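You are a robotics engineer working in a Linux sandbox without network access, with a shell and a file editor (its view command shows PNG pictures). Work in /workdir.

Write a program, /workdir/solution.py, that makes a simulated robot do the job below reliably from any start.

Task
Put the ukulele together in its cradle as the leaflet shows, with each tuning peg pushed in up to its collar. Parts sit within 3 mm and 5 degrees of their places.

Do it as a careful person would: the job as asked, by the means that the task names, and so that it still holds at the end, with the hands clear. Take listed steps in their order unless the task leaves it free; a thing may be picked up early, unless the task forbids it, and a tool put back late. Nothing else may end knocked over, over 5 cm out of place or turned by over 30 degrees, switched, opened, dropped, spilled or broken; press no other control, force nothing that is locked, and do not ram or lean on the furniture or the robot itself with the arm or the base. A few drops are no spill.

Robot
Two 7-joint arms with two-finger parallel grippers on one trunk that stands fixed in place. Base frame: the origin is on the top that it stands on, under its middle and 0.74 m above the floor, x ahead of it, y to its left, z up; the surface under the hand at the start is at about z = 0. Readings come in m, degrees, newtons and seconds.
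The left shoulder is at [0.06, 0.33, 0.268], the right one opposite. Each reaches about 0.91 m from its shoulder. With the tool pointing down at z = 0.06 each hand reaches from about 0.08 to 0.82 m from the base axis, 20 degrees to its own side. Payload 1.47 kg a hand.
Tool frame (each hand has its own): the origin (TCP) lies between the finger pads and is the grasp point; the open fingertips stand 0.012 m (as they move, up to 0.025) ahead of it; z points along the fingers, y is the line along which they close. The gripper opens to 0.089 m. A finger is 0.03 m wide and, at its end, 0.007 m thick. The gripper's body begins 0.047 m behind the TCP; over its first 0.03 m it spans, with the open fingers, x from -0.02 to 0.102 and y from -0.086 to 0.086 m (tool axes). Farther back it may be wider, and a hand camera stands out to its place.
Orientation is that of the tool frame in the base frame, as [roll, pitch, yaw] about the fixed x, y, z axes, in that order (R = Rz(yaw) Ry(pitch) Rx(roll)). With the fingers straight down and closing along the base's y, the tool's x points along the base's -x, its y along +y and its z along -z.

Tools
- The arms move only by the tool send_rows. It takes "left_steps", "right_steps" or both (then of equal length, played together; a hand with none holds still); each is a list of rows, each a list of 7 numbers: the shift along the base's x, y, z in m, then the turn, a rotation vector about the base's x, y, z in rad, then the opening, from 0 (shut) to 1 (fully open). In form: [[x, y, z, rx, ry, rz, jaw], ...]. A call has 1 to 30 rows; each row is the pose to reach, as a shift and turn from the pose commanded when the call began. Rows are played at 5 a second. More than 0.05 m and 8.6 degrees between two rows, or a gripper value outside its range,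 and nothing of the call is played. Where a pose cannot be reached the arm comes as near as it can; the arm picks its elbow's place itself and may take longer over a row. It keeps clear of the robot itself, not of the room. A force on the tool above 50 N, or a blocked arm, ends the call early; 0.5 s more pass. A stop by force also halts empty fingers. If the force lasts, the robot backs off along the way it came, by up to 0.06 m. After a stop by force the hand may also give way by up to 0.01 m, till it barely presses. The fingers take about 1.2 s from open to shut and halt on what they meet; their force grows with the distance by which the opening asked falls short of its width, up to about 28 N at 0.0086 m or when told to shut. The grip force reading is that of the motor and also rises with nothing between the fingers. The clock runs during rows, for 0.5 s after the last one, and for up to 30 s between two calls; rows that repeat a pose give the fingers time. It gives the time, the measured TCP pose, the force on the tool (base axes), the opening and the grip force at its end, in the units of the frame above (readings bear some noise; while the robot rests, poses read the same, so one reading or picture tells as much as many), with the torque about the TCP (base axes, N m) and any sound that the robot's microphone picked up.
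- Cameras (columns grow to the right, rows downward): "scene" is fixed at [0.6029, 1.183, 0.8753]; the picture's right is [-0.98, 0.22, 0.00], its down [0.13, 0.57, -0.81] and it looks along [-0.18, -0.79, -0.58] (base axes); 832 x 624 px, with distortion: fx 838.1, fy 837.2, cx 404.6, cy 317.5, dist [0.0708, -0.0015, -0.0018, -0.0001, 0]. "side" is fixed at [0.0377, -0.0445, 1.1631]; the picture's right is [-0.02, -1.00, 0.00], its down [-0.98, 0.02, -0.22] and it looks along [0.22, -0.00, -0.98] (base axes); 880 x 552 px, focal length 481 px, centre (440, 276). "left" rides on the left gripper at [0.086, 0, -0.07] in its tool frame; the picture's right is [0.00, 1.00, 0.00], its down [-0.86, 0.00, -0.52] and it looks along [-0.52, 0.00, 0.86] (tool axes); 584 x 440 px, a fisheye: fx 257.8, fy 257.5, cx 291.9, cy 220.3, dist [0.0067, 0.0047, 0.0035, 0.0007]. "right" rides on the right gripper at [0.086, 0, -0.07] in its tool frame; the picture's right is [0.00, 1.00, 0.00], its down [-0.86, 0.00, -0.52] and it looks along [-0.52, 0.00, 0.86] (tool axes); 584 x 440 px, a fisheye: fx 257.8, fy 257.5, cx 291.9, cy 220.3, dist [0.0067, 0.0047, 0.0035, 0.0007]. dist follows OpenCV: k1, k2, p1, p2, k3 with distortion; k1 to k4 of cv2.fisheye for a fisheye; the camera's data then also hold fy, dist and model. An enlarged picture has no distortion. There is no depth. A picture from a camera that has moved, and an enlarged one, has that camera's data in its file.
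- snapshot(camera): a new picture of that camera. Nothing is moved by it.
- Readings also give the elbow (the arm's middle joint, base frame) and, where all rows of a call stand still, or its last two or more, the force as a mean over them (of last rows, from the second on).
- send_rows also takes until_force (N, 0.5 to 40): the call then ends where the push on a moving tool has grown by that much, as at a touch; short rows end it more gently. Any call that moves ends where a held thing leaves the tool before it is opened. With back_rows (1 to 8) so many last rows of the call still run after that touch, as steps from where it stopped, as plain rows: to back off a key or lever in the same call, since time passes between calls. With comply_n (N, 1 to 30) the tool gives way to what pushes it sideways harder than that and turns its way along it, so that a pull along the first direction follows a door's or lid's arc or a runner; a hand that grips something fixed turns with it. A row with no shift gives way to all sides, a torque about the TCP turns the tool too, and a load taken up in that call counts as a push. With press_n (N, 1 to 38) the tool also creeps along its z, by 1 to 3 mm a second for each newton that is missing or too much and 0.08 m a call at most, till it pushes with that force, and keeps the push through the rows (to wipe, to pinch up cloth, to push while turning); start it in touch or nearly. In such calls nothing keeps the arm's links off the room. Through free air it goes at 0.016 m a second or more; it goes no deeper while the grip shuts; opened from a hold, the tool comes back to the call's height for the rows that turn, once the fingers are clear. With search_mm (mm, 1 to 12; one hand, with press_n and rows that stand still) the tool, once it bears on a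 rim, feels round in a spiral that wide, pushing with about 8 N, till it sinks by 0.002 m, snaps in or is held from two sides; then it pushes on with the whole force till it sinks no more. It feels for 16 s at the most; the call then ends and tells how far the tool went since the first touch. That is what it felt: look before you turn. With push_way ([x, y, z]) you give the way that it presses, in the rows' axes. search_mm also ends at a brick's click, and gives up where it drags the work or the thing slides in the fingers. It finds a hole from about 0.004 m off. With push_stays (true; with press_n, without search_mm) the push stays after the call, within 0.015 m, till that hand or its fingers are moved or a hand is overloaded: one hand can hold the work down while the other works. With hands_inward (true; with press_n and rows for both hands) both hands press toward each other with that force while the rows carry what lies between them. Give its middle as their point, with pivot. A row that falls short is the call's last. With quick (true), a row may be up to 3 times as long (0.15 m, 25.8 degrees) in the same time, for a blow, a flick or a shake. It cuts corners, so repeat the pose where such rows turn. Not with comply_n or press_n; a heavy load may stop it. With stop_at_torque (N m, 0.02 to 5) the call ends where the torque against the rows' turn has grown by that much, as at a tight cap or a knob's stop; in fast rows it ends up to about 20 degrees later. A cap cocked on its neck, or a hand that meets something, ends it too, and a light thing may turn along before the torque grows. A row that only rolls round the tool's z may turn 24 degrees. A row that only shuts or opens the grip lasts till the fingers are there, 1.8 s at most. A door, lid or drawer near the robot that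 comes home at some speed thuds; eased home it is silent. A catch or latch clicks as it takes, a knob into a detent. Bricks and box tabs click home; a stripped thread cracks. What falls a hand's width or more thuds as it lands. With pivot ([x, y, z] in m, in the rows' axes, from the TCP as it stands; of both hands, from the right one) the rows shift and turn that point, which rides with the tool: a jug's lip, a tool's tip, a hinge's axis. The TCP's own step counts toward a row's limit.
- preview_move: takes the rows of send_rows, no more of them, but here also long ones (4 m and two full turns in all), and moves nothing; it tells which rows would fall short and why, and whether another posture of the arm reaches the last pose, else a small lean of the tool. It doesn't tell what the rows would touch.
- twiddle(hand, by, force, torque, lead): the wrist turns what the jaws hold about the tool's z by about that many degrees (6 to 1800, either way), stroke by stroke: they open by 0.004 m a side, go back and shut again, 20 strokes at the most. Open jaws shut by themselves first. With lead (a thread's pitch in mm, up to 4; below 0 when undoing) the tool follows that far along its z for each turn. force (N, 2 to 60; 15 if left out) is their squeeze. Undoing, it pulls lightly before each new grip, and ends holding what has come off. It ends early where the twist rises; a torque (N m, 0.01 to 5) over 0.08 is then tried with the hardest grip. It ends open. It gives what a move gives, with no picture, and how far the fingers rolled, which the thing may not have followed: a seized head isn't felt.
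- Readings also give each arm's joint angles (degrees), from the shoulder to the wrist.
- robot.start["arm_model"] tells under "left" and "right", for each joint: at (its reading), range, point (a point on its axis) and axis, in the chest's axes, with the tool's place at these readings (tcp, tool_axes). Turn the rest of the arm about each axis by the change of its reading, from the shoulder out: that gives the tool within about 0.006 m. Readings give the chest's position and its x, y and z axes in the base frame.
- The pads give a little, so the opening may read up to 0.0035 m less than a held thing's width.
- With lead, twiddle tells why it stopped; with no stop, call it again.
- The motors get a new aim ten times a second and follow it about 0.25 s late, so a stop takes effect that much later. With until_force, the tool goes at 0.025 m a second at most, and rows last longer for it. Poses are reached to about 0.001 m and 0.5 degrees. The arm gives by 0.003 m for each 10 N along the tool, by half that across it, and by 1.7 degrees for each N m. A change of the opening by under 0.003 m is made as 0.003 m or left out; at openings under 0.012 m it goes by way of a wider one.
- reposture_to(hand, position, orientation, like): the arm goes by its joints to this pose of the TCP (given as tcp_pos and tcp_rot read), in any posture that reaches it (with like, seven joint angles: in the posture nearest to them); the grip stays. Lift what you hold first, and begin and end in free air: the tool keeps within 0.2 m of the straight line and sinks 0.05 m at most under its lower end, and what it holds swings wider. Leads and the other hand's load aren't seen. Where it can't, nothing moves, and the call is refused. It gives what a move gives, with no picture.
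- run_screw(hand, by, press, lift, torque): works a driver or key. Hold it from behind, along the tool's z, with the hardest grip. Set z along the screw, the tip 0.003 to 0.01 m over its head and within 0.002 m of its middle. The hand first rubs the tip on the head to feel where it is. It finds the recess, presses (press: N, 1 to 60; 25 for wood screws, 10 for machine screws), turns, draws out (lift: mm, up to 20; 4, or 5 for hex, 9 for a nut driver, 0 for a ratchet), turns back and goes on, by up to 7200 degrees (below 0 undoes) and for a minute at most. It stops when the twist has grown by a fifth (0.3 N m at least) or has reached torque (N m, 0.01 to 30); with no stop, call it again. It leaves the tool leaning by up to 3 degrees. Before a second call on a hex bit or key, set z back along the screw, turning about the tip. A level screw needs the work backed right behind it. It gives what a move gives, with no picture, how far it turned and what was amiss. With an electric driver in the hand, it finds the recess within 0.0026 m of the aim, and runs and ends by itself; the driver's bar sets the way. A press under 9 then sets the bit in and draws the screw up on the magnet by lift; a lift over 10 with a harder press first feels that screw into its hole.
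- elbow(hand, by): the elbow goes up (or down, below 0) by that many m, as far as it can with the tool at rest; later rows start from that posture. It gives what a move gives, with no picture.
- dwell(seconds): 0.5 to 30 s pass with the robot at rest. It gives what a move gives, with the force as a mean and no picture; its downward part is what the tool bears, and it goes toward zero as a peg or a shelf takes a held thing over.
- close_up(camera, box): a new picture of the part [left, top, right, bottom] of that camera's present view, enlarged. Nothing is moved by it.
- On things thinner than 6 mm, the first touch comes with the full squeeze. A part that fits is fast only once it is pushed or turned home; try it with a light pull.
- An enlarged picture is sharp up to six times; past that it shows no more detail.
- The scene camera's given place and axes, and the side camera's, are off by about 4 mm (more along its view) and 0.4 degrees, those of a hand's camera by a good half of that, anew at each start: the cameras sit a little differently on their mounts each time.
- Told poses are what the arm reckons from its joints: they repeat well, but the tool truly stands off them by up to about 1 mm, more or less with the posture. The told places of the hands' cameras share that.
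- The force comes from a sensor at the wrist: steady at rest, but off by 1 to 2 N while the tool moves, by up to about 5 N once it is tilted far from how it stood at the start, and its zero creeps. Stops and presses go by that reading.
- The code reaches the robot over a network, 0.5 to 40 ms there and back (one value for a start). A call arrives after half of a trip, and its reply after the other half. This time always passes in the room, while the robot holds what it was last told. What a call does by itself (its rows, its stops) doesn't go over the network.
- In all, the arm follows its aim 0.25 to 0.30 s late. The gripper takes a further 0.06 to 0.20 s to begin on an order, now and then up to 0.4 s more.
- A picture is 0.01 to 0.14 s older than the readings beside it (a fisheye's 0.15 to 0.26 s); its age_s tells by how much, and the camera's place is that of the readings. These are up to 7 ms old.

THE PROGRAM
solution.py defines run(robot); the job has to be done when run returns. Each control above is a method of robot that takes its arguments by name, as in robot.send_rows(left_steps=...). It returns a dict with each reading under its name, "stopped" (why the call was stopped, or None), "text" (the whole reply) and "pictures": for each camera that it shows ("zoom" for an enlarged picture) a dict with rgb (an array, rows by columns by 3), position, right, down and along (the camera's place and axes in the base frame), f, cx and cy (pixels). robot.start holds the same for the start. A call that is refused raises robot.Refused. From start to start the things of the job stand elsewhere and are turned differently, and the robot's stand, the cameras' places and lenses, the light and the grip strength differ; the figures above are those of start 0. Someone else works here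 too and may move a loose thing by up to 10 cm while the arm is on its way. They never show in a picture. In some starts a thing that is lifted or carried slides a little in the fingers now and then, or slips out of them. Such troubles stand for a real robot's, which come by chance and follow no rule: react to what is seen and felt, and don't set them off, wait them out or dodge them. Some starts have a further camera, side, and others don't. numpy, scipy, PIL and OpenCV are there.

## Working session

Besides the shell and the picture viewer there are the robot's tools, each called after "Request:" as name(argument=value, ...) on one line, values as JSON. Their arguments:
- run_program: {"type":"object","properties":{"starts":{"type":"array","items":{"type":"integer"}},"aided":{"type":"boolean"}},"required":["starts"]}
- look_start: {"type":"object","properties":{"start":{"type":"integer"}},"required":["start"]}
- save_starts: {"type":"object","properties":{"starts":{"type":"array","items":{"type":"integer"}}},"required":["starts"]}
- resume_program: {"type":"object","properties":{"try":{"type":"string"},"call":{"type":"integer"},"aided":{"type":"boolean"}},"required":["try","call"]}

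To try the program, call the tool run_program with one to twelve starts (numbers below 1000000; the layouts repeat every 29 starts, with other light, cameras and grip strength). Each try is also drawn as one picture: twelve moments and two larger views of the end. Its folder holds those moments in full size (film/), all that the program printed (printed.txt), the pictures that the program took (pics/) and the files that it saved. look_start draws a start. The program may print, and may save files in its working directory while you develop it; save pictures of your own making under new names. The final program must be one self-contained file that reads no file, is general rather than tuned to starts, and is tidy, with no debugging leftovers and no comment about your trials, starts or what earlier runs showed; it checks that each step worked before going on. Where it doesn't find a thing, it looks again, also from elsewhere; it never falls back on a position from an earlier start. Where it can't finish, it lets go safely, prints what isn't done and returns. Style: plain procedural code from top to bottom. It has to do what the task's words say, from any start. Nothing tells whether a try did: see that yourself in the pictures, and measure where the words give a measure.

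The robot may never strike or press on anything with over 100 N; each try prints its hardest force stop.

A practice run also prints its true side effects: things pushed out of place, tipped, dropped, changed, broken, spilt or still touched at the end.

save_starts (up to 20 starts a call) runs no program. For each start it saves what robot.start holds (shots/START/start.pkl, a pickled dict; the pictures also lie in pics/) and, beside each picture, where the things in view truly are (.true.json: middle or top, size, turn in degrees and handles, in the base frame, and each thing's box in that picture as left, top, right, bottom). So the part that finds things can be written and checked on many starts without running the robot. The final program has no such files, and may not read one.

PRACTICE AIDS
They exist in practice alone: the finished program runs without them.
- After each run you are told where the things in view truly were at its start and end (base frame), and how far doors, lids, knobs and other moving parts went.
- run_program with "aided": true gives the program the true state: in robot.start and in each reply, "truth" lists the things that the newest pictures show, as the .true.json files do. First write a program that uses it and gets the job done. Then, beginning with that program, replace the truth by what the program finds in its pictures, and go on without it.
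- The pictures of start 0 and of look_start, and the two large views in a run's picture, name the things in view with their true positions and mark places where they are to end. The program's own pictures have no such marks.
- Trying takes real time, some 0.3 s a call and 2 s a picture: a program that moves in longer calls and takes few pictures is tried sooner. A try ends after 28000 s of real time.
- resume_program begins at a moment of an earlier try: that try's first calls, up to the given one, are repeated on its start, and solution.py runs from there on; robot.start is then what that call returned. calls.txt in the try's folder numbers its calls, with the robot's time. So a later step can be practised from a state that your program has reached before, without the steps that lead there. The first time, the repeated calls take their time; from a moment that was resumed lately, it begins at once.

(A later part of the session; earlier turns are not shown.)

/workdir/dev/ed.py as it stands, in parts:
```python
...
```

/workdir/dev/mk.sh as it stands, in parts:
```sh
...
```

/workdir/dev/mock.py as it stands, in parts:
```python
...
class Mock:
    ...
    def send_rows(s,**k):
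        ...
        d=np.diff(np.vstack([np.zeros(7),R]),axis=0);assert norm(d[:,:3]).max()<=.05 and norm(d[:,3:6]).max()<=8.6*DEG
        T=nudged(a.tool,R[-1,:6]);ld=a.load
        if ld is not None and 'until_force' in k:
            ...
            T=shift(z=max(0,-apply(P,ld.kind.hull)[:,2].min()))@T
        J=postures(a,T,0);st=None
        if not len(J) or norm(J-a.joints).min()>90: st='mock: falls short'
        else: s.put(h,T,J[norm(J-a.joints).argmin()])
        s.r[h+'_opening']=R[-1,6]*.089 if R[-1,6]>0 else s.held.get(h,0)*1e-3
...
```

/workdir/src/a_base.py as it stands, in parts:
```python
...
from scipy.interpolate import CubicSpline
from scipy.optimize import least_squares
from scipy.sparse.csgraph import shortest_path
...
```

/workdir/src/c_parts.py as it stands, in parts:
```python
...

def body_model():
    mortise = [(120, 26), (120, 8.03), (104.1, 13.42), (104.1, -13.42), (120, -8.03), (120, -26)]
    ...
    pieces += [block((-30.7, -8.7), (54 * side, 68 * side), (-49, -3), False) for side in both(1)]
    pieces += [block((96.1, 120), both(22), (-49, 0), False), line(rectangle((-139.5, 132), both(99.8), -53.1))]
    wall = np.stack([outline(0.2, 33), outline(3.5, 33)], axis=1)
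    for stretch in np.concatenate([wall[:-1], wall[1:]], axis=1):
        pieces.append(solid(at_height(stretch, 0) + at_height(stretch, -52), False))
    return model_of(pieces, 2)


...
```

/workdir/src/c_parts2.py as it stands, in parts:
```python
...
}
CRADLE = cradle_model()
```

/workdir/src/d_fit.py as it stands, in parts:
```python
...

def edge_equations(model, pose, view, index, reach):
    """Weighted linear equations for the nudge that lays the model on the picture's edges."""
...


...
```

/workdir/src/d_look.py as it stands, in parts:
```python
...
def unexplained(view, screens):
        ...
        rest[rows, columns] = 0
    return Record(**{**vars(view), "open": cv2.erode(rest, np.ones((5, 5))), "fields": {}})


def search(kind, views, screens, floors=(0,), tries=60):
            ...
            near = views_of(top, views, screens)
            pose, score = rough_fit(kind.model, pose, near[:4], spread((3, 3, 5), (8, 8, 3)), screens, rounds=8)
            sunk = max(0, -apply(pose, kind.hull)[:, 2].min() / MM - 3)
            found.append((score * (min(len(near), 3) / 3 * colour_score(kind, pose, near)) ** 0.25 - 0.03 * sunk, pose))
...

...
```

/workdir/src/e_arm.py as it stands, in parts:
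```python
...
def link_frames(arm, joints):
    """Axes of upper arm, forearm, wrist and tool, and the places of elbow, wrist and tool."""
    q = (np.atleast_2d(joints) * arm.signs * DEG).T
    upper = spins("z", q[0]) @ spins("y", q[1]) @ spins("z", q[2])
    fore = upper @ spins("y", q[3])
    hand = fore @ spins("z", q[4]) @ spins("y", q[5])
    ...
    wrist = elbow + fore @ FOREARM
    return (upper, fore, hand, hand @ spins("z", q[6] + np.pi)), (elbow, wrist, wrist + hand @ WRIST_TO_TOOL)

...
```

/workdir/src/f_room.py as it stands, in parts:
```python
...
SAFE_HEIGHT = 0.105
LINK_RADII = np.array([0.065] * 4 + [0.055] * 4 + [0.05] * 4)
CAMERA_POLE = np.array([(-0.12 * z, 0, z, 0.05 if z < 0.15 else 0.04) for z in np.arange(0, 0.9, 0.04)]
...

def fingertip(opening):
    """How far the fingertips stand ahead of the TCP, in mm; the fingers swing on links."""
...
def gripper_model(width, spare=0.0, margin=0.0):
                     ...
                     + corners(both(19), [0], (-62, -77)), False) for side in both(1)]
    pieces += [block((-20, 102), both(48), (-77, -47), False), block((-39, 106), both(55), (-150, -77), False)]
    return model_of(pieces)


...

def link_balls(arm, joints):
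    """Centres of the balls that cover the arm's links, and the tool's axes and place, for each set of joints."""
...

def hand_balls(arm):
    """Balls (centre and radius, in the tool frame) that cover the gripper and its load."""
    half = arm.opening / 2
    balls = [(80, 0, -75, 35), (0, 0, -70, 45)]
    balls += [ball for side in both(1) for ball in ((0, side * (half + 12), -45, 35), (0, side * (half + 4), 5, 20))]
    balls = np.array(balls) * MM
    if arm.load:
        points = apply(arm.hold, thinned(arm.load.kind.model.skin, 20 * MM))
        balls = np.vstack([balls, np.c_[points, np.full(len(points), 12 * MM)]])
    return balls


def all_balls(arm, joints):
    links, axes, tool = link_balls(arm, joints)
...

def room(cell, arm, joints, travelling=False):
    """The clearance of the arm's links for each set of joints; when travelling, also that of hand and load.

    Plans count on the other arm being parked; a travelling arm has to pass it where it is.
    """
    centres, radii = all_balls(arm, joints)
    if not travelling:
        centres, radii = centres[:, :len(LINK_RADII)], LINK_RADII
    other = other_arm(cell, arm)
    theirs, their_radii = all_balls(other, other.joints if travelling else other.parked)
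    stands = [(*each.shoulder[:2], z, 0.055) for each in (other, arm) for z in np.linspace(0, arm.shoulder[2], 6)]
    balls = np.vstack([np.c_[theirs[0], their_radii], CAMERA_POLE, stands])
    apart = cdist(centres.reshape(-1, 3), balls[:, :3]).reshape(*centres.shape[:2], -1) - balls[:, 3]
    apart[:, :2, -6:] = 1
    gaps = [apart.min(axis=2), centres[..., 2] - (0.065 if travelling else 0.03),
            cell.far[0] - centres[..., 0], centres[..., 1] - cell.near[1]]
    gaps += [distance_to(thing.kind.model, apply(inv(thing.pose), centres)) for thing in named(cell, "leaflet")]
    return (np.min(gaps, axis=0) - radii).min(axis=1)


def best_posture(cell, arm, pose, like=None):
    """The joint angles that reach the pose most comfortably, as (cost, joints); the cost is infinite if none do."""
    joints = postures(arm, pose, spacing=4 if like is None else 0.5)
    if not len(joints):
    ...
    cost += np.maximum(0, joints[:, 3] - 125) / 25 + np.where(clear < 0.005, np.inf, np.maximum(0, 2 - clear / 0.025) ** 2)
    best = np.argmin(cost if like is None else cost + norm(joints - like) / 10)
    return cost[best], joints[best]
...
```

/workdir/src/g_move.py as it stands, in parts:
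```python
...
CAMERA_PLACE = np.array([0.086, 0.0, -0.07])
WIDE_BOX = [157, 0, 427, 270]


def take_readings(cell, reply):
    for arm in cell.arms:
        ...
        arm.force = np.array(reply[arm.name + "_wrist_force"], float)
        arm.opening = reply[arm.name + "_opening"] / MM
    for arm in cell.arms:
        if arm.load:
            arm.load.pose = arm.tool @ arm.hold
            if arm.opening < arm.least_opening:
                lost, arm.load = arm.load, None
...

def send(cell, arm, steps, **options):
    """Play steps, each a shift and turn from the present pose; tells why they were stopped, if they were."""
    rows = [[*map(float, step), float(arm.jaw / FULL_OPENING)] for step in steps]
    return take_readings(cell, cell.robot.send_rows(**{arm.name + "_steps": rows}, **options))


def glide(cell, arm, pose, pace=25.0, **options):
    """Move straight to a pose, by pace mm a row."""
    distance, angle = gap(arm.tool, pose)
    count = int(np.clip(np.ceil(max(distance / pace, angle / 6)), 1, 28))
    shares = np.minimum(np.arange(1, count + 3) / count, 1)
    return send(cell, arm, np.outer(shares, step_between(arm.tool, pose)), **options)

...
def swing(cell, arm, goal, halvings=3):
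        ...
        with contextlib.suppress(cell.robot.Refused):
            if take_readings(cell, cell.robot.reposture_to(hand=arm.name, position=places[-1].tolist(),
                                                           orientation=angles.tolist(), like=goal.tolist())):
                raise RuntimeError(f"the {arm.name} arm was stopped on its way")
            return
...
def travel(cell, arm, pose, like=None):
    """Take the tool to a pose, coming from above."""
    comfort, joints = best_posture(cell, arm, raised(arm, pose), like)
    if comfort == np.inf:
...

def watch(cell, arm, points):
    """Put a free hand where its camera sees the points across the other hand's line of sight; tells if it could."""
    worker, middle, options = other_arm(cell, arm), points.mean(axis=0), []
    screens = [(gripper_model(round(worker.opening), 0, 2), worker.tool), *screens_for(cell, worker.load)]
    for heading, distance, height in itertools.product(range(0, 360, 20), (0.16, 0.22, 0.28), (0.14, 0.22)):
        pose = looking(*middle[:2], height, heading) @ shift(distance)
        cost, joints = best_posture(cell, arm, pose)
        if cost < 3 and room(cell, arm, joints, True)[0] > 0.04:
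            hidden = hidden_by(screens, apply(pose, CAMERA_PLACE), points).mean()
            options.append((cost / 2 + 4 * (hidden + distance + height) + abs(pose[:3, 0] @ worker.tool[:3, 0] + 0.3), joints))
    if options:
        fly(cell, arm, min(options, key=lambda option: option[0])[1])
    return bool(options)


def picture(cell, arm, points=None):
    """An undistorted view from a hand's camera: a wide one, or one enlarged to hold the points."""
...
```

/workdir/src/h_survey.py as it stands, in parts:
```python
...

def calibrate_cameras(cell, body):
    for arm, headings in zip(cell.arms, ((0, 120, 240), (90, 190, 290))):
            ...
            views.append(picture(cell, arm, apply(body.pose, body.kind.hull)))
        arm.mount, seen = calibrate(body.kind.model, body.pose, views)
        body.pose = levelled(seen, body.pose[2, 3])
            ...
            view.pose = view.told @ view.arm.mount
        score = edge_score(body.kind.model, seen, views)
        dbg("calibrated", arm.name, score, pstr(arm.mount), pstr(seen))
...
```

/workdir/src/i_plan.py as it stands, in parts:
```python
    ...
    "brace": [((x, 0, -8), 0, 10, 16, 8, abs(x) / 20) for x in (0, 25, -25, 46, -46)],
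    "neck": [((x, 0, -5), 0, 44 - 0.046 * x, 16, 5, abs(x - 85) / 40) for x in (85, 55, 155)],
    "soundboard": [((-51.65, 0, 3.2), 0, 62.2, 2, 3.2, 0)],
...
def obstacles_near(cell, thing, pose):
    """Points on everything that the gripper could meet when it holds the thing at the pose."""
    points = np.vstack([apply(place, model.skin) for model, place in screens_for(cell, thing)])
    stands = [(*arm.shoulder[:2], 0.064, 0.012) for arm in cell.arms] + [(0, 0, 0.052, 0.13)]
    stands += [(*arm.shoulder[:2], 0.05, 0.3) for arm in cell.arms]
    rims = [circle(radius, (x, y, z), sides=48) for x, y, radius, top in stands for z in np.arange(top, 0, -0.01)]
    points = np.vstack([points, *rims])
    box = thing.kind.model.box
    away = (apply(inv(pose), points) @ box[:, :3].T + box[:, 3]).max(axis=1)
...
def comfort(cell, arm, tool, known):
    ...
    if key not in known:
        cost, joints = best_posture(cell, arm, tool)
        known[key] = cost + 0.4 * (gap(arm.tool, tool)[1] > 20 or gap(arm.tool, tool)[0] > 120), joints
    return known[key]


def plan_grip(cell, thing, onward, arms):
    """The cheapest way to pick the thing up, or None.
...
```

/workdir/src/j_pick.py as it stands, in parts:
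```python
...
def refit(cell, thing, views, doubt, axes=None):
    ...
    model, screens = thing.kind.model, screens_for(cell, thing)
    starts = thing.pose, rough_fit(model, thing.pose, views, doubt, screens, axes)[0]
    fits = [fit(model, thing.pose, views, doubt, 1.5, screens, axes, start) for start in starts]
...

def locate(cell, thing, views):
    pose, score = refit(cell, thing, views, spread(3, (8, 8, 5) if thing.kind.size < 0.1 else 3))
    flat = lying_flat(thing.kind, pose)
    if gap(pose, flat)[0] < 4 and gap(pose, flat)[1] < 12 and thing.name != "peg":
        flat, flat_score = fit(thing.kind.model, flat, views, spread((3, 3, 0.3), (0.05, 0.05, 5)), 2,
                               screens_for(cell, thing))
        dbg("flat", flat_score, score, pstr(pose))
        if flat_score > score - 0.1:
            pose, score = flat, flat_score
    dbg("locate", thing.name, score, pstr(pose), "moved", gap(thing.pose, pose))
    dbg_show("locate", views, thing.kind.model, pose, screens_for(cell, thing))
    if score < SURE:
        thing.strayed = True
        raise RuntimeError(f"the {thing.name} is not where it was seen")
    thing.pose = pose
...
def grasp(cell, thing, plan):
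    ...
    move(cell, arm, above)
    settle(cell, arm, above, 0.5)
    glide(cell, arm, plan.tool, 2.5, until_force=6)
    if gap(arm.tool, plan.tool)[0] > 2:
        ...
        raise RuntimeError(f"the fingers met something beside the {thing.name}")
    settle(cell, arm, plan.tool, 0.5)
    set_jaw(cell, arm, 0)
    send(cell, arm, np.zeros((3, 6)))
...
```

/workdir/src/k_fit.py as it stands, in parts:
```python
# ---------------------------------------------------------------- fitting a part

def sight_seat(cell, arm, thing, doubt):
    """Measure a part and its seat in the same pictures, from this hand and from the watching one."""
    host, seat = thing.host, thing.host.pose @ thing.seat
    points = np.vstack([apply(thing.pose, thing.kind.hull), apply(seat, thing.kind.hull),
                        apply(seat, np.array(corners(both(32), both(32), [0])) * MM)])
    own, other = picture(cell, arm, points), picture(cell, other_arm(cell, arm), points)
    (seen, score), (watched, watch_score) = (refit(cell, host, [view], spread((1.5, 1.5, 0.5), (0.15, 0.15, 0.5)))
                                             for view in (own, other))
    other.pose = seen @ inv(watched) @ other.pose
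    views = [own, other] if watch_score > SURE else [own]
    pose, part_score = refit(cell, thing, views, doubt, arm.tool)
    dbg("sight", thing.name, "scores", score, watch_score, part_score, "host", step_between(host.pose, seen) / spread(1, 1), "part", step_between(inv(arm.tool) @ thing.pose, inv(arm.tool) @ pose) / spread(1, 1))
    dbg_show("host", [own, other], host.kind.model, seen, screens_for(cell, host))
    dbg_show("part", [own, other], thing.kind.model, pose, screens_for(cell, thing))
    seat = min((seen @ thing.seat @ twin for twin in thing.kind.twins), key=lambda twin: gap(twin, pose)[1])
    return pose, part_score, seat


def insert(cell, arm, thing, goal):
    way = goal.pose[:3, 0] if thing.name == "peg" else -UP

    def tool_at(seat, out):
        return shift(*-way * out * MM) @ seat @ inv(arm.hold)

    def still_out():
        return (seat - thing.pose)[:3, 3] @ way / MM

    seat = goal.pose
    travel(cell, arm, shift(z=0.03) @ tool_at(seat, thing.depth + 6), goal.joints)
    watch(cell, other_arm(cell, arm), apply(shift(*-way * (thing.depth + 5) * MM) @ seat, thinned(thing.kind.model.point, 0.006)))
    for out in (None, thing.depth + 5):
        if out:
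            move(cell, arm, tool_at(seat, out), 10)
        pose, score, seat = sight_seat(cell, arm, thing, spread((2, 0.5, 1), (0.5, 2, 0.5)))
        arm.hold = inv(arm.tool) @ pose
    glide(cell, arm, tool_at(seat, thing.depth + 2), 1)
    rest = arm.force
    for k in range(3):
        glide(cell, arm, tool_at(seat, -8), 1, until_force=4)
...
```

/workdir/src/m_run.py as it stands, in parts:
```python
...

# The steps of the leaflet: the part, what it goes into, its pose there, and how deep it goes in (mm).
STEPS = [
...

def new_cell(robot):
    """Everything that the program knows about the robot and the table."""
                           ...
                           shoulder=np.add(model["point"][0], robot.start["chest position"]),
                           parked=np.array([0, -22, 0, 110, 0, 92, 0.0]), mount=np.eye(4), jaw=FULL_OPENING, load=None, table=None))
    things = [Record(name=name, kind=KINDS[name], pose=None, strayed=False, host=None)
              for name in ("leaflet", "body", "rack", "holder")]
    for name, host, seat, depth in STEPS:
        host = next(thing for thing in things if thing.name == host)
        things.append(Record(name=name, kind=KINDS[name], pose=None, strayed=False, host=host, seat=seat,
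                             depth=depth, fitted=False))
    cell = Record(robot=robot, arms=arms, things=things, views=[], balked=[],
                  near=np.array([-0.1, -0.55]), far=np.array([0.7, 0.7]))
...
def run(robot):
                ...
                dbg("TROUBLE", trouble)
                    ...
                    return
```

```bash
cd /workdir/dev
python3 - <<'E'
from ed import *
# ---- arm model
sub('''    """Axes of upper arm, forearm, wrist and tool, and the places of elbow, wrist and tool."""
    q = (np.atleast_2d(joints) * arm.signs * DEG).T
    upper = spins("z", q[0]) @ spins("y", q[1]) @ spins("z", q[2])
''','''    """Axes of shoulder, forearm, wrist and tool, and the places of elbow, wrist and tool."""
    q = (np.atleast_2d(joints) * arm.signs * DEG).T
    shoulder = spins("z", q[0]) @ spins("y", q[1])
    upper = shoulder @ spins("z", q[2])
''')
sub('return (upper, fore, hand, hand @','return (shoulder, fore, hand, hand @')
s=open('../src/f_room.py').read()
a=s.index('LINK_RADII =');b=s.index('def fingertip')
s=s[:a]+'''# Balls (x, y, z, radius) that cover the links from the shoulder, from the elbow and from the wrist on.
LINK_BALLS = [np.array(balls) * MM for balls in (
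    [(0, 0, 0, 60), (0, 80, 0, 62), (0, 65, 90, 58), (0, 0, 130, 55), (0, 0, 210, 60)],
    [(0, 0, 0, 62), (0, -50, 0, 52), (-78, -30, 60, 62), (-78, 0, 130, 50), (-78, 0, 200, 50), (-78, 20, 270, 55)],
    [(0, 0, 0, 52), (0, 40, 0, 45), (-76, 0, -23, 50), (-76, 0, 37, 48), (-76, 0, 87, 48), (-76, 0, 127, 50)])]


'''+s[b:]
open('../src/f_room.py','w').write(s)
sub('''    pieces += [block((-20, 102), both(48), (-77, -47), False), block((-39, 106), both(55), (-150, -77), False)]
    return model_of(pieces)
''','''    pieces += [solid(corners(both(20), both(47), [-47]) + corners(both(38), both(50), (-110, -150)), False),
               block((0, 104), both(16), (-125, -53), False), block((-55, 0), both(16), (-110, -72), False)]
    return model_of(pieces)


def stand_model(arms):
    """What is fixed of the robot: the camera pole with its foot and clamp, and the pedestals of the arms."""
    pieces = [turned([(53, 0), (53, 45), (40, 85)], drawn=False), block((-80, 72), both(28), (85, 122), False),
              solid(circle(18, (0, 0, 120)) + circle(18, (-180, 0, 760)), False)]
    for arm, profile in itertools.product(arms, ([(64, 0), (64, 12)], [(50, 0), (50, 270)])):
        pieces.append(turned(profile, arm.shoulder * [1, 1, 0] / MM, sides=12, drawn=False))
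    return model_of(pieces)
''')
fn('link_balls','')
fn('hand_balls','''
def hand_balls(arm):
    """Balls (centre and radius, in the tool frame) that cover the gripper and its load."""
    half = arm.opening / 2
    balls = [(85, 0, -75, 25), (50, 0, -100, 25), (-35, 0, -90, 25), (0, 0, -75, 45)]
    balls += [ball for side in both(1) for ball in ((0, side * (half + 16), -52, 30), (0, side * (half + 4), 0, 22))]
    balls = np.array(balls) * MM
    if arm.load:
        points = apply(arm.hold, thinned(arm.load.kind.model.skin, 20 * MM))
        balls = np.vstack([balls, np.c_[points, np.full(len(points), 12 * MM)]])
    return balls
''')
fn('all_balls','''
def all_balls(arm, joints, hand):
    """Centres, for each set of joints, and radii of the balls that cover the arm's links, then of the hand's."""
    axes, places = link_frames(arm, joints)
    groups = zip([*LINK_BALLS, hand], axes, [arm.shoulder[None], *places])
    centres = [balls[:, :3] @ turning.transpose(0, 2, 1) + place[:, None] for balls, turning, place in groups]
    return np.concatenate(centres, axis=1), np.vstack([*LINK_BALLS, hand])[:, 3]
''')
fn('room','''
def room(cell, arm, joints, travelling=False):
    """The clearance of the arm for each set of joints.

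    Plans count on the other arm being parked, and leave the fingers to a finer check.
    A travelling arm has to pass the other where it is, and keep its hand and load above the table's things.
    """
    other, links = other_arm(cell, arm), sum(map(len, LINK_BALLS))
    centres, radii = all_balls(arm, joints, hand_balls(arm)[:None if travelling else 4])
    theirs, their_radii = all_balls(other, other.joints if travelling else other.parked, hand_balls(other))
    apart = cdist(theirs[0], centres.reshape(-1, 3)) - their_radii[:, None]
    robot = np.minimum(apart.min(axis=0).reshape(len(centres), -1) - 0.02, distance_to(cell.stand, centres))
    robot[:, :5] = 1
    robot[:, 10:] = np.minimum(robot[:, 10:], (norm(centres[:, 10:, None] - centres[:, None, :5]) - radii[:5]).min(axis=2))
    gaps = [centres[..., 2] - 0.065, cell.far[0] - centres[..., 0], centres[..., 1] - cell.near[1]]
    gaps += [distance_to(thing.kind.model, apply(inv(thing.pose), centres)) for thing in named(cell, "leaflet")]
    things = (np.min(gaps, axis=0) - radii)[:, :None if travelling else links]
    return np.minimum((robot - radii).min(axis=1), things.min(axis=1))
''')
sub('''    points = np.vstack([apply(place, model.skin) for model, place in screens_for(cell, thing)])
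    stands = [(*arm.shoulder[:2], 0.064, 0.012) for arm in cell.arms] + [(0, 0, 0.052, 0.13)]
    stands += [(*arm.shoulder[:2], 0.05, 0.3) for arm in cell.arms]
    rims = [circle(radius, (x, y, z), sides=48) for x, y, radius, top in stands for z in np.arange(top, 0, -0.01)]
    points = np.vstack([points, *rims])
''','''    points = np.vstack([cell.stand.skin] + [apply(place, model.skin) for model, place in screens_for(cell, thing)])
''')
sub('things=things, views=[]','things=things, stand=stand_model(arms), views=[]')
sub('''        cost, joints = best_posture(cell, arm, tool)
        known[key] = cost + 0.4 * (gap(arm.tool, tool)[1] > 20 or gap(arm.tool, tool)[0] > 120), joints
''','''        cost, joints = best_posture(cell, arm, tool)
        if cost < np.inf:
            above, lifted = best_posture(cell, arm, shift(z=0.1) @ tool, joints)
            cost = max(cost, above) if above < np.inf and bend_between(joints, lifted) < 60 else np.inf
        known[key] = cost + 0.4 * (gap(arm.tool, tool)[1] > 20 or gap(arm.tool, tool)[0] > 120), joints
''')
sub('''def best_posture(cell, arm, pose, like=None):''','''def bend_between(first, second):
    """How different two postures are, in degrees; near the upright, only the sum of joints 1 and 3 counts."""
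    change = np.asarray(second) - first
    return norm(np.stack([change[..., 0] + change[..., 2], norm(change * [0.3, 1, 0.3, 1, 1, 1, 1])], axis=-1))


def best_posture(cell, arm, pose, like=None, spacing=4):''')
sub('joints = postures(arm, pose, spacing=4 if like is None else 0.5)','joints = postures(arm, pose, spacing=spacing)')
sub('cost + norm(joints - like) / 10','cost + bend_between(like, joints) / 20')
sub('best_posture(cell, arm, raised(arm, pose), like)','best_posture(cell, arm, raised(arm, pose), like, 0.5)')
# ---- aim
sub('''        arm.opening = reply[arm.name + "_opening"] / MM
''','''        arm.opening = reply[arm.name + "_opening"] / MM
        # The joints move in small steps, so the readings scatter about the pose that was commanded.
        scatter = np.clip(0.75 * step_between(arm.tool, arm.aim), *both(spread(0.5, 0.15)))
        arm.aim = nudged(arm.tool, scatter)
''')
fn('send','''
def send(cell, arm, steps, **options):
    """Play steps, each a shift and turn from the commanded pose; tells why they were stopped, if they were."""
    rows = [[*map(float, step), float(arm.jaw / FULL_OPENING)] for step in steps]
    reply = cell.robot.send_rows(**{arm.name + "_steps": rows}, **options)
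    arm.aim = nudged(arm.aim, steps[-1])
    return take_readings(cell, reply)
''')
sub('''    distance, angle = gap(arm.tool, pose)
    count =''','''    distance, angle = gap(arm.aim, pose)
    count =''')
sub('np.outer(shares, step_between(arm.tool, pose))','np.outer(shares, step_between(arm.aim, pose))')
sub('''            if take_readings(cell, cell.robot.reposture_to(hand=arm.name, position=places[-1].tolist(),
                                                           orientation=angles.tolist(), like=goal.tolist())):
''','''            reply = cell.robot.reposture_to(hand=arm.name, position=places[-1].tolist(),
                                            orientation=angles.tolist(), like=goal.tolist())
            arm.aim = pose
            if take_readings(cell, reply):
''')
sub('mount=np.eye(4), jaw=FULL_OPENING','\n                           aim=np.eye(4), mount=np.eye(4), jaw=FULL_OPENING')
fn('settle','')
sub('    settle(cell, arm, above, 0.5)\n','');sub('    settle(cell, arm, plan.tool, 0.5)\n','')
# ---- fitting
fn('edge_equations','''
def edge_equations(model, pose, view, index, reach, centre):
    """Weighted linear equations for the nudge about a centre that lays the model on the picture's edges."""
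    points, across, offset, clarity, pixel = find_edges(model, pose, view, index, reach)
    scale = np.maximum(0.3 * reach, 0.6 * pixel)
    weight = clarity / np.sqrt(1 + (offset / scale) ** 4) / (2 * scale)
    return np.c_[across, np.cross(points - centre, across)] * weight[:, None], offset * weight
''')
fn('fit','''
def altered(record, **changes):
    return Record(**{**vars(record), **changes})


def guess_of(model, pose, doubt, frame=None):
    """A pose to be refined. doubt is its spread along and about the axes of a frame, by default at its middle."""
    frame = shift(*apply(pose, model.point.mean(axis=0))) if frame is None else frame
    return Record(model=model, pose=pose, doubt=doubt, frame=frame, anchor=inv(pose) @ frame, score=0.0)


def fit(guesses, views, screens=(), reach=1.5):
    """The guesses, refined together on the pictures' edges, each with its edge score.

    The views of a second arm may be a little off as a whole; that error is fitted too.
    """
    frame = guesses[-1].frame
    error = guess_of(None, np.eye(4), spread(0.7, 0.1), frame)
    guesses = [altered(guess) for guess in guesses]
    unknowns, pairs = [*guesses, error], list(itertools.product(range(len(guesses)), range(len(views))))
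    belief = block_diag(*[np.kron(np.eye(2), frame[:3, :3].T) / each.doubt[:, None] for each in unknowns])

    def corrected(view):
        return view if view.arm is views[0].arm else altered(view, pose=error.pose @ view.pose)

    def hiding(guess):
        return [*screens, *[(other.model, other.pose) for other in guesses if other is not guess]]

    for radius in np.geomspace(reach, 0.35, 2 + int(np.log2(reach / 0.35) * 1.5)) * MM:
        shown = [visible_edges(guesses[i].model, guesses[i].pose, corrected(views[j]), hiding(guesses[i])) for i, j in pairs]
        for _ in range(3):
            system = [(belief, belief @ np.concatenate([step_between(each.pose @ each.anchor, frame) for each in unknowns]))]
            for (i, j), index in zip(pairs, shown):
                if len(index):
                    rows, sides = edge_equations(guesses[i].model, guesses[i].pose, corrected(views[j]), index, radius, frame[:3, 3])
                    moved = np.eye(len(unknowns))[i] - np.eye(len(unknowns))[-1] * (views[j].arm is not views[0].arm)
                    system.append((np.kron(moved, rows), sides))
            rows, sides = (np.concatenate(column) for column in zip(*system))
            for each, step in zip(unknowns, np.linalg.lstsq(rows, sides, rcond=None)[0].reshape(-1, 6)):
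                each.pose = nudged(each.pose @ each.anchor, step) @ inv(each.anchor)
    for guess in guesses:
        guess.score = edge_score(guess.model, guess.pose, map(corrected, views), hiding(guess))
    return guesses
''')
sub('from scipy.optimize','from scipy.linalg import block_diag\nfrom scipy.optimize')
fn('rough_fit','''
def rough_fit(guess, views, screens=(), rounds=12):
    """The guess, moved by a random search to where its edges run along the pictures', with its score."""
    chance, model, probes = np.random.default_rng(0), guess.model, []
    for view in views:
        index = visible_edges(model, guess.pose, view, screens)
        if len(index) > 20:
            running = np.cumsum(model.weight[index])
            index = index[np.searchsorted(running, np.linspace(0, running[-1], 80))]
        shrink = max(1, round(0.7 * MM * view.f / norm((guess.frame - view.pose)[:3, 3])))
        if shrink not in view.fields:
            small = cv2.GaussianBlur(view.image, (0, 0), shrink - 0.6)[::shrink, ::shrink]
            view.fields[shrink] = edge_field(small) * view.open[::shrink, ::shrink]
        points = np.vstack([model.point[index], model.point[index] + 1e-4 * model.way[index]])
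        probes.append((view, shrink, apply(inv(guess.anchor), points)))
    steps = np.zeros((10, 6))
    for reach in np.geomspace(1.2, 0.2, rounds):
        jumps = chance.normal(size=(140, 6)) * (chance.random((140, 6)) < 0.5) * chance.uniform(0.3, 1, (140, 1))
        steps = np.vstack([steps, np.repeat(steps, 14, axis=0) + reach * jumps])
        shifts, turns = np.split(steps * guess.doubt, 2, axis=1)
        turns, scores = Rotation.from_rotvec(turns).as_matrix(), np.zeros(len(steps))
        for view, shrink, points in probes:
            moved = apply(guess.frame, points @ turns.transpose(0, 2, 1) + shifts[:, None])
            spots, ahead = np.split(pixels(view, moved) / shrink, 2, axis=1)
            tangent, field = (ahead - spots) @ [1, 1j] + 1e-12, view.fields[shrink]
            columns, rows = np.clip(spots + 0.5, 0, np.array(field.shape[::-1]) - 1).astype(int).transpose(2, 0, 1)
            scores -= (field[rows, columns] * tangent.conj() / tangent).real.sum(axis=1)
        scores = scores / max(60, sum(len(probe[2]) / 2 for probe in probes)) - 0.005 * norm(steps) ** 2
        steps = steps[np.argsort(-scores)[:10]]
    pose = guess.frame @ nudged(np.eye(4), steps[0] * guess.doubt) @ inv(guess.anchor)
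    return altered(guess, pose=pose, score=scores.max())
''')
sub('''Record(**{**vars(view), "open": cv2.erode(rest, np.ones((5, 5))), "fields": {}})''','altered(view, open=cv2.erode(rest, np.ones((5, 5))), fields={})')
sub('''            pose, score = rough_fit(kind.model, pose, near[:4], spread((3, 3, 5), (8, 8, 3)), screens, rounds=8)
''','''            guess = rough_fit(guess_of(kind.model, pose, spread((3, 3, 5), (8, 8, 3))), near[:4], screens, rounds=8)
            pose, score = guess.pose, guess.score
''')
fn('calibrate','''
def calibrate(model, expected, views):
    """The correction of a hand camera's mount, and the pose of the model, on which its views agree."""
    unknown, sights = np.zeros(12), []

    def seen_from(view, unknown):
        return view.pose @ inv(view.told @ nudged(np.eye(4), unknown[:6])) @ nudged(expected, unknown[6:])

    def misfit(unknown):
        errors = np.concatenate([rows @ step_between(pose, seen_from(view, unknown)) for view, pose, rows in sights])
        return np.r_[errors / (1 + errors ** 2) ** 0.3, unknown / np.r_[spread(3, 0.3), spread((9, 9, 0.5), (0.1, 0.1, 3))]]

    for doubt in spread(4, (1, 1, 1.5)), spread(2, 0.5):
        sights.clear()
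        for view in views:
            guess = guess_of(model, seen_from(view, unknown), doubt)
            fits = [fit([start], [view])[0] for start in (guess, rough_fit(guess, [view], rounds=25))]
            pose = max(fits, key=lambda each: each.score).pose
            rows = edge_equations(model, pose, view, visible_edges(model, pose, view), 0.5 * MM, pose[:3, 3])[0]
            sights.append((view, pose, rows * edge_score(model, pose, [view]) ** 4))
        unknown = least_squares(misfit, unknown, x_scale=1e-3).x
    return nudged(np.eye(4), unknown[:6]), nudged(expected, unknown[6:])
''')
fn('refit','''
def refit(cell, thing, views, doubt, frame=None, host=None):
    """The thing as the views show it near where it was thought to be; with a host, both are fitted together."""
    screens = screens_for(cell, thing, host)
    guess = guess_of(thing.kind.model, thing.pose, doubt, frame)
    hosts = [guess_of(host.kind.model, host.pose, spread((1.5, 1.5, 0.5), (0.2, 0.2, 0.5)), guess.frame)] if host else []
    fits = [fit(hosts + [start], views, screens, 2.5) for start in (guess, rough_fit(guess, views, screens, 20))]
    return max(fits, key=lambda guesses: sum(each.score for each in guesses))
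''')
fn('locate','''
def locate(cell, thing, views):
    best, = refit(cell, thing, views, spread(3, (8, 8, 5) if thing.kind.size < 0.1 else 3))
    flat = lying_flat(thing.kind, best.pose)
    if gap(best.pose, flat)[0] < 4 and gap(best.pose, flat)[1] < 12 and thing.name != "peg":
        flat, = fit([guess_of(best.model, flat, spread((3, 3, 0.3), (0.05, 0.05, 5)))], views, screens_for(cell, thing), 2)
        best = flat if flat.score > best.score - 0.1 else best
    dbg("locate", thing.name, best.score, pstr(best.pose), "moved", gap(thing.pose, best.pose))
    dbg_show("locate", views, thing.kind.model, best.pose, screens_for(cell, thing))
    if best.score < SURE:
        thing.strayed = True
        raise RuntimeError(f"the {thing.name} is not where it was seen")
    thing.pose = best.pose
''')
sub('''    pieces += [block((96.1, 120), both(22), (-49, 0), False), line(rectangle((-139.5, 132), both(99.8), -53.1))]
''','''    pieces += [line(corners([120], [y], (-30, 0)), (1, 0, 0), False) for y in both(8.03)]
    pieces.append(block((96.1, 119.9), both(22), (-49, 0), False))
''')
sub('CRADLE = cradle_model()','CRADLE = cradle_model()\nBODY_ON_PLATE = body_model(line(rectangle((-139.5, 132), both(99.8), -53.1)))')
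sub('def body_model():','def body_model(*extras):')
sub('''at_height(stretch, -52), False))
    return model_of(pieces, 2)''','''at_height(stretch, -52), False))
    return model_of([*pieces, *extras], 2)''')
sub('calibrate(body.kind.model, body.pose, views)','calibrate(BODY_ON_PLATE, body.pose, views)')
sub('edge_score(body.kind.model, seen, views)','edge_score(BODY_ON_PLATE, seen, views)')
fn('watch','''
def watch(cell, arm, points):
    """Put a free hand where its camera sees the points across the other hand's line of sight; tells if it could."""
    worker, middle, options = other_arm(cell, arm), points.mean(axis=0), []
    screens = [(gripper_model(round(worker.opening), 0, 2), worker.tool), *screens_for(cell, worker.load)]
    for heading, (distance, height, lean) in itertools.product(range(0, 360, 20), WATCH_POSTS):
        pose = shift(*middle) @ turn("z", heading) @ looking(-distance, 0, height, 0, lean)
        cost, joints = best_posture(cell, arm, pose)
        if cost < 4 and room(cell, arm, joints, True)[0] > 0.025:
            hidden = hidden_by(screens, apply(pose, CAMERA_PLACE), points).mean()
            aslant = abs(unit(pose[:2, 0]) @ worker.tool[:2, 0] + 0.3)
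            options.append((cost / 3 + 5 * (hidden + distance + height) + aslant, joints))
    if options:
        fly(cell, arm, min(options, key=lambda option: option[0])[1])
    return bool(options)
''')
sub('WIDE_BOX = [157, 0, 427, 270]\n','''WIDE_BOX = [157, 0, 427, 270]
# How far off and how high above the work a watching hand may stand, and how far it then leans.
WATCH_POSTS = [(0.1, 0.08, 25), (0.14, 0.08, 35), (0.12, 0.13, 20), (0.18, 0.12, 35), (0.12, 0.22, 5), (0.2, 0.22, 20)]
''')
sub('''    "neck": [((x, 0, -5), 0, 44 - 0.046 * x, 16, 5, abs(x - 85) / 40) for x in (85, 55, 155)],''',
    '''    "neck": [((x, 0, -5), 0, 44.3 - 0.046 * x, 16, 5, abs(x - 130) / 8) for x in (130, 105, 155)],''')
open('../src/k_fit.py','w').write('''# ---------------------------------------------------------------- fitting a part

def nearest_seat(thing):
    return min((pose for _, pose in seats_of(thing)), key=lambda pose: gap(pose, thing.pose)[1])


def way_in(thing):
    return nearest_seat(thing)[:3, 0] if thing.name == "peg" else -nearest_seat(thing)[:3, 2] * np.sign(thing.pose[2, 2])


def still_out(thing):
    """How far, in mm, each of the part's joints has yet to go in."""
    return (apply(nearest_seat(thing), thing.joints) - apply(thing.pose, thing.joints)) @ way_in(thing) / MM


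def tool_at(arm, out):
    """The pose of the tool that holds its load in line with the seat, so many mm out of it."""
    return shift(*-way_in(arm.load) * out * MM) @ nearest_seat(arm.load) @ inv(arm.hold)


def sight_seat(cell, arms, thing):
    """Measure a part and what it goes into in the same pictures, from the working hand and the watching one."""
    arm, seat = arms[0], nearest_seat(thing)
    around = (thing.joints[:, None] + np.array(corners(both(30), both(30), [0])) * MM).reshape(-1, 3)
    close = np.vstack([apply(thing.pose, around), apply(seat, around)])
    whole = np.vstack([close, apply(thing.pose, thing.kind.hull)])
    views = [picture(cell, each, points) for each in arms for points in ([close, whole] if thing.name == "neck" else [whole])]
    doubt = spread((3, 0.7, 2), (0.7, 6, 0.7)) if arm.load else spread(3, 3)
    pinch = arm.tool @ shift_mm(z=fingertip(arm.opening) - 4) if arm.load else None
    host, part = refit(cell, thing, views, doubt, pinch, thing.host)
    dbg("sight", len(arms), (host.score, part.score), "host", step_between(thing.host.pose, host.pose) / spread(1, 1), "part", step_between(inv(arm.tool) @ thing.pose, inv(arm.tool) @ part.pose) / spread(1, 1))
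    dbg_show("host", views, host.model, host.pose, screens_for(cell, thing, thing.host))
    dbg_show("part", views, part.model, part.pose, screens_for(cell, thing, thing.host))
    if min(host.score, part.score) < 0.3:
        raise RuntimeError(f"the {thing.name} cannot be made out at its seat")
    thing.host.pose, thing.pose, arm.hold = host.pose, part.pose, inv(arm.tool) @ part.pose


def feel_about(cell, arm, radius):
    """Slide the load round in a spiral under a light push, so that it finds its way in."""
    way, sideways, turns = way_in(arm.load), nearest_seat(arm.load)[:3, 1], np.linspace(0, 6 * np.pi, 27)
    ring = np.outer(np.cos(turns), sideways) + np.outer(np.sin(turns), np.cross(way, sideways))
    spiral = np.pad(ring * np.linspace(0.3, radius, 27)[:, None] * MM, ((0, 3), (0, 3)))
    send(cell, arm, spiral, press_n=3, push_way=way.tolist())


def engage(cell, arms, thing):
    """Start the held part into its seat."""
    arm = arms[0]
    for trial in range(6):
        move(cell, arm, tool_at(arm, thing.depth + 4), 5)
        sight_seat(cell, arms, thing)
        glide(cell, arm, tool_at(arm, thing.depth + 2), 1)
        glide(cell, arm, tool_at(arm, thing.depth - 4.5), 0.5, until_force=3)
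        dbg("peck", still_out(thing), "of", thing.depth, step_between(nearest_seat(thing), thing.pose) / spread(1, 1))
        if still_out(thing).max() > thing.depth - 2.5:
            feel_about(cell, arm, 1.2 + 0.2 * trial)
            dbg("felt", still_out(thing), arm.force, step_between(nearest_seat(thing), thing.pose) / spread(1, 1))
        sight_seat(cell, arms, thing)
        dbg("seen", still_out(thing), step_between(nearest_seat(thing), thing.pose) / spread(1, 1))
        if still_out(thing).max() < thing.depth - 2:
            return
        glide(cell, arm, shift(*-way_in(thing) * 6 * MM) @ arm.aim, 2)
    raise RuntimeError(f"the {thing.name} does not go in")


def thumb(cell, arm, thing, forces):
    """Press a part home with the shut fingers."""
    x, z, heading = THUMB_SPOTS[thing.name]
    way = way_in(thing)
    spot = shift(z=(z + fingertip(0)) * MM) @ levelled(thing.pose @ shift_mm(x), apply(thing.pose, [x * MM, 0, 0])[2])
    tool = min((spot @ turn("z", heading + side) @ POINTING_DOWN for side in (0, 180)), key=lambda tool: gap(tool, arm.tool)[1])
    back = shift(*-way * 5 * MM) @ tool
    set_jaw(cell, arm, 0)
    travel(cell, arm, shift(z=0.02) @ back, arm.joints)
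    move(cell, arm, back, 5)
    glide(cell, arm, shift(*way * 4 * MM) @ tool, 1, until_force=3)
    dbg("touch", (tool - arm.tool)[:3, 3] @ way / MM)
    for force in forces:
        send(cell, arm, np.zeros((12, 6)), press_n=force, push_way=way.tolist())
        dbg("thumb", force, (tool - arm.tool)[:3, 3] @ way / MM, arm.force)
    glide(cell, arm, back, 3)
    glide(cell, arm, shift(z=0.03) @ back)
    set_jaw(cell, arm, FULL_OPENING)


def insert(cell, arm, thing, goal):
    way = goal.pose[:3, 0] if thing.name == "peg" else -UP
    ahead = shift(*-way * (thing.depth + 6) * MM) @ goal.pose
    travel(cell, arm, shift(z=0.035) @ ahead @ inv(arm.hold), goal.joints)
    near = thinned(thing.kind.model.point[cdist(thing.kind.model.point, thing.joints).min(axis=1) < 0.03], 0.005)
    arms = [arm, other_arm(cell, arm)] if watch(cell, other_arm(cell, arm), apply(ahead, near)) else [arm]
    sight_seat(cell, arms, thing)
    engage(cell, arms, thing)
    glide(cell, arm, shift(*way_in(thing) * (still_out(thing).max() + 5) * MM) @ arm.aim, 1, until_force=6)
    dbg("fed", still_out(thing), arm.force)
    for force in (5, 10, 15):
        send(cell, arm, np.zeros((12, 6)), press_n=force, push_way=way.tolist())
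        dbg("pressed", force, still_out(thing), arm.force)
    send(cell, arm, np.zeros((10, 6)), press_n=2, push_way=way.tolist())
    release(cell, arm)
    set_jaw(cell, arm, FULL_OPENING)
    sight_seat(cell, arms, thing)
    dbg("RESULT", thing.name, still_out(thing), step_between(np.eye(4), inv(nearest_seat(thing)) @ thing.pose) / spread(1, 1))
    park(cell, other_arm(cell, arm))
    if thing.name in THUMB_SPOTS and still_out(thing).max() > 0.8:
        thumb(cell, arm, thing, (8, 15, 22, 30, 3) if thing.name == "peg" else (8, 15, 3))
        sight_seat(cell, [arm], thing)
        dbg("RESULT2", thing.name, still_out(thing), step_between(np.eye(4), inv(nearest_seat(thing)) @ thing.pose) / spread(1, 1))
    if still_out(thing).max() > 4 and thing.name not in ("peg", "saddle", "string guide"):
        raise ValueError("not in")


THUMB_SPOTS = {"neck": (8, 0, 90), "peg": (-43, -6, 0)}


''')
s=open('../src/m_run.py').read()
a=s.index('# The steps of the leaflet');b=s.index('def new_cell')
s=s[:a]+'''# The steps of the leaflet: the part, what it goes into, its pose there, how deep it goes in,
# and the points of it that are joined (mm).
STEPS = [
    ("brace", "body", shift_mm(-19.7, 0, 0) @ turn("z", 90), 13, corners(both(60), [0], [-8])),
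    ("neck", "body", shift_mm(120.15, 0, 3.35), 36, [(-8, 0, -39)]),
    ("soundboard", "body", shift_mm(0, 0, 3.3), 6.7, corners((-80, 80), both(55), [0])),
    ("rosette", "soundboard", shift_mm(45.16, 0, 4), 8, corners(both(16), both(16), [-8])),
    ("bridge", "soundboard", shift_mm(-51.65, 0, 9) @ turn("z", 90), 8.4, corners(both(28), [0], [-9])),
    ("saddle", "bridge", shift_mm(0, 0, 10), 6, corners(both(18), [0], [-8])),
    ("string guide", "neck", shift_mm(175.7, 0, 9) @ turn("z", 90), 7, corners(both(16), [0], [-8])),
    ("fretboard", "neck", shift_mm(71, 0, 5.4), 5.8, corners((-50.7, 57.6), [0], [-5.4])),
] + [("peg", "neck", shift_mm(x, 28.05 * side, -14.5) @ turn("z", -90 * side), 26.5, [(24, 0, 0)])
     for side in both(1) for x in (216.4, 261.2)]


'''+s[b:]
s=s.replace('for name, host, seat, depth in STEPS','for name, host, seat, depth, joints in STEPS').replace('depth=depth, fitted','depth=depth, joints=np.array(joints) * MM, fitted')
s=s.replace('''                if any(arm.load for arm in cell.arms):
                    return''','''                if any(arm.load for arm in cell.arms):
                    return
        else:
            if thing.name in ("neck", "soundboard", "bridge"):
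                return''')
open('../src/m_run.py','w').write(s)
E
python3 - <<'E'
s=open('mock.py').read()
s=s.replace("T=nudged(a.tool,R[-1,:6])","T=nudged(a.aim,R[-1,:6])")
import re
s=re.sub(r"def sight_seat.*\n","def sight_seat(*a,**k): pass\n",s)
s=s.replace("if not len(J) or norm(J-a.joints).min()>90: st='mock: falls short'\n        else: s.put(h,T,J[norm(J-a.joints).argmin()])","if not len(J) or bend_between(a.joints,J).min()>100: st='mock: falls short'\n        else: s.put(h,T,J[norm(J-a.joints).argmin()])").replace("postures(a,T,0)","postures(a,T,0,1)")
open('mock.py','w').write(s)
E
./mk.sh 14 10 17 11
```

```text
14 23s 78 bra:l5 nec:l3 nec:l2 <TROUBLE the right arm has no clear way>
17 21s 78 bra:l4 nec:l3 nec:l2 <TROUBLE the right arm has no clear way>
10 63s 286 bra:l8 nec:r3 sou:l4 ros:r4 bri:r9 bri:r8 sad:l7 sad:l6 str:r5 str:r4 fre:l4 <TROUBLE the right arm has no clear way>
11 21s 82 bra:r7 nec:l3 nec:l2 <TROUBLE the right arm has no clear way>
```

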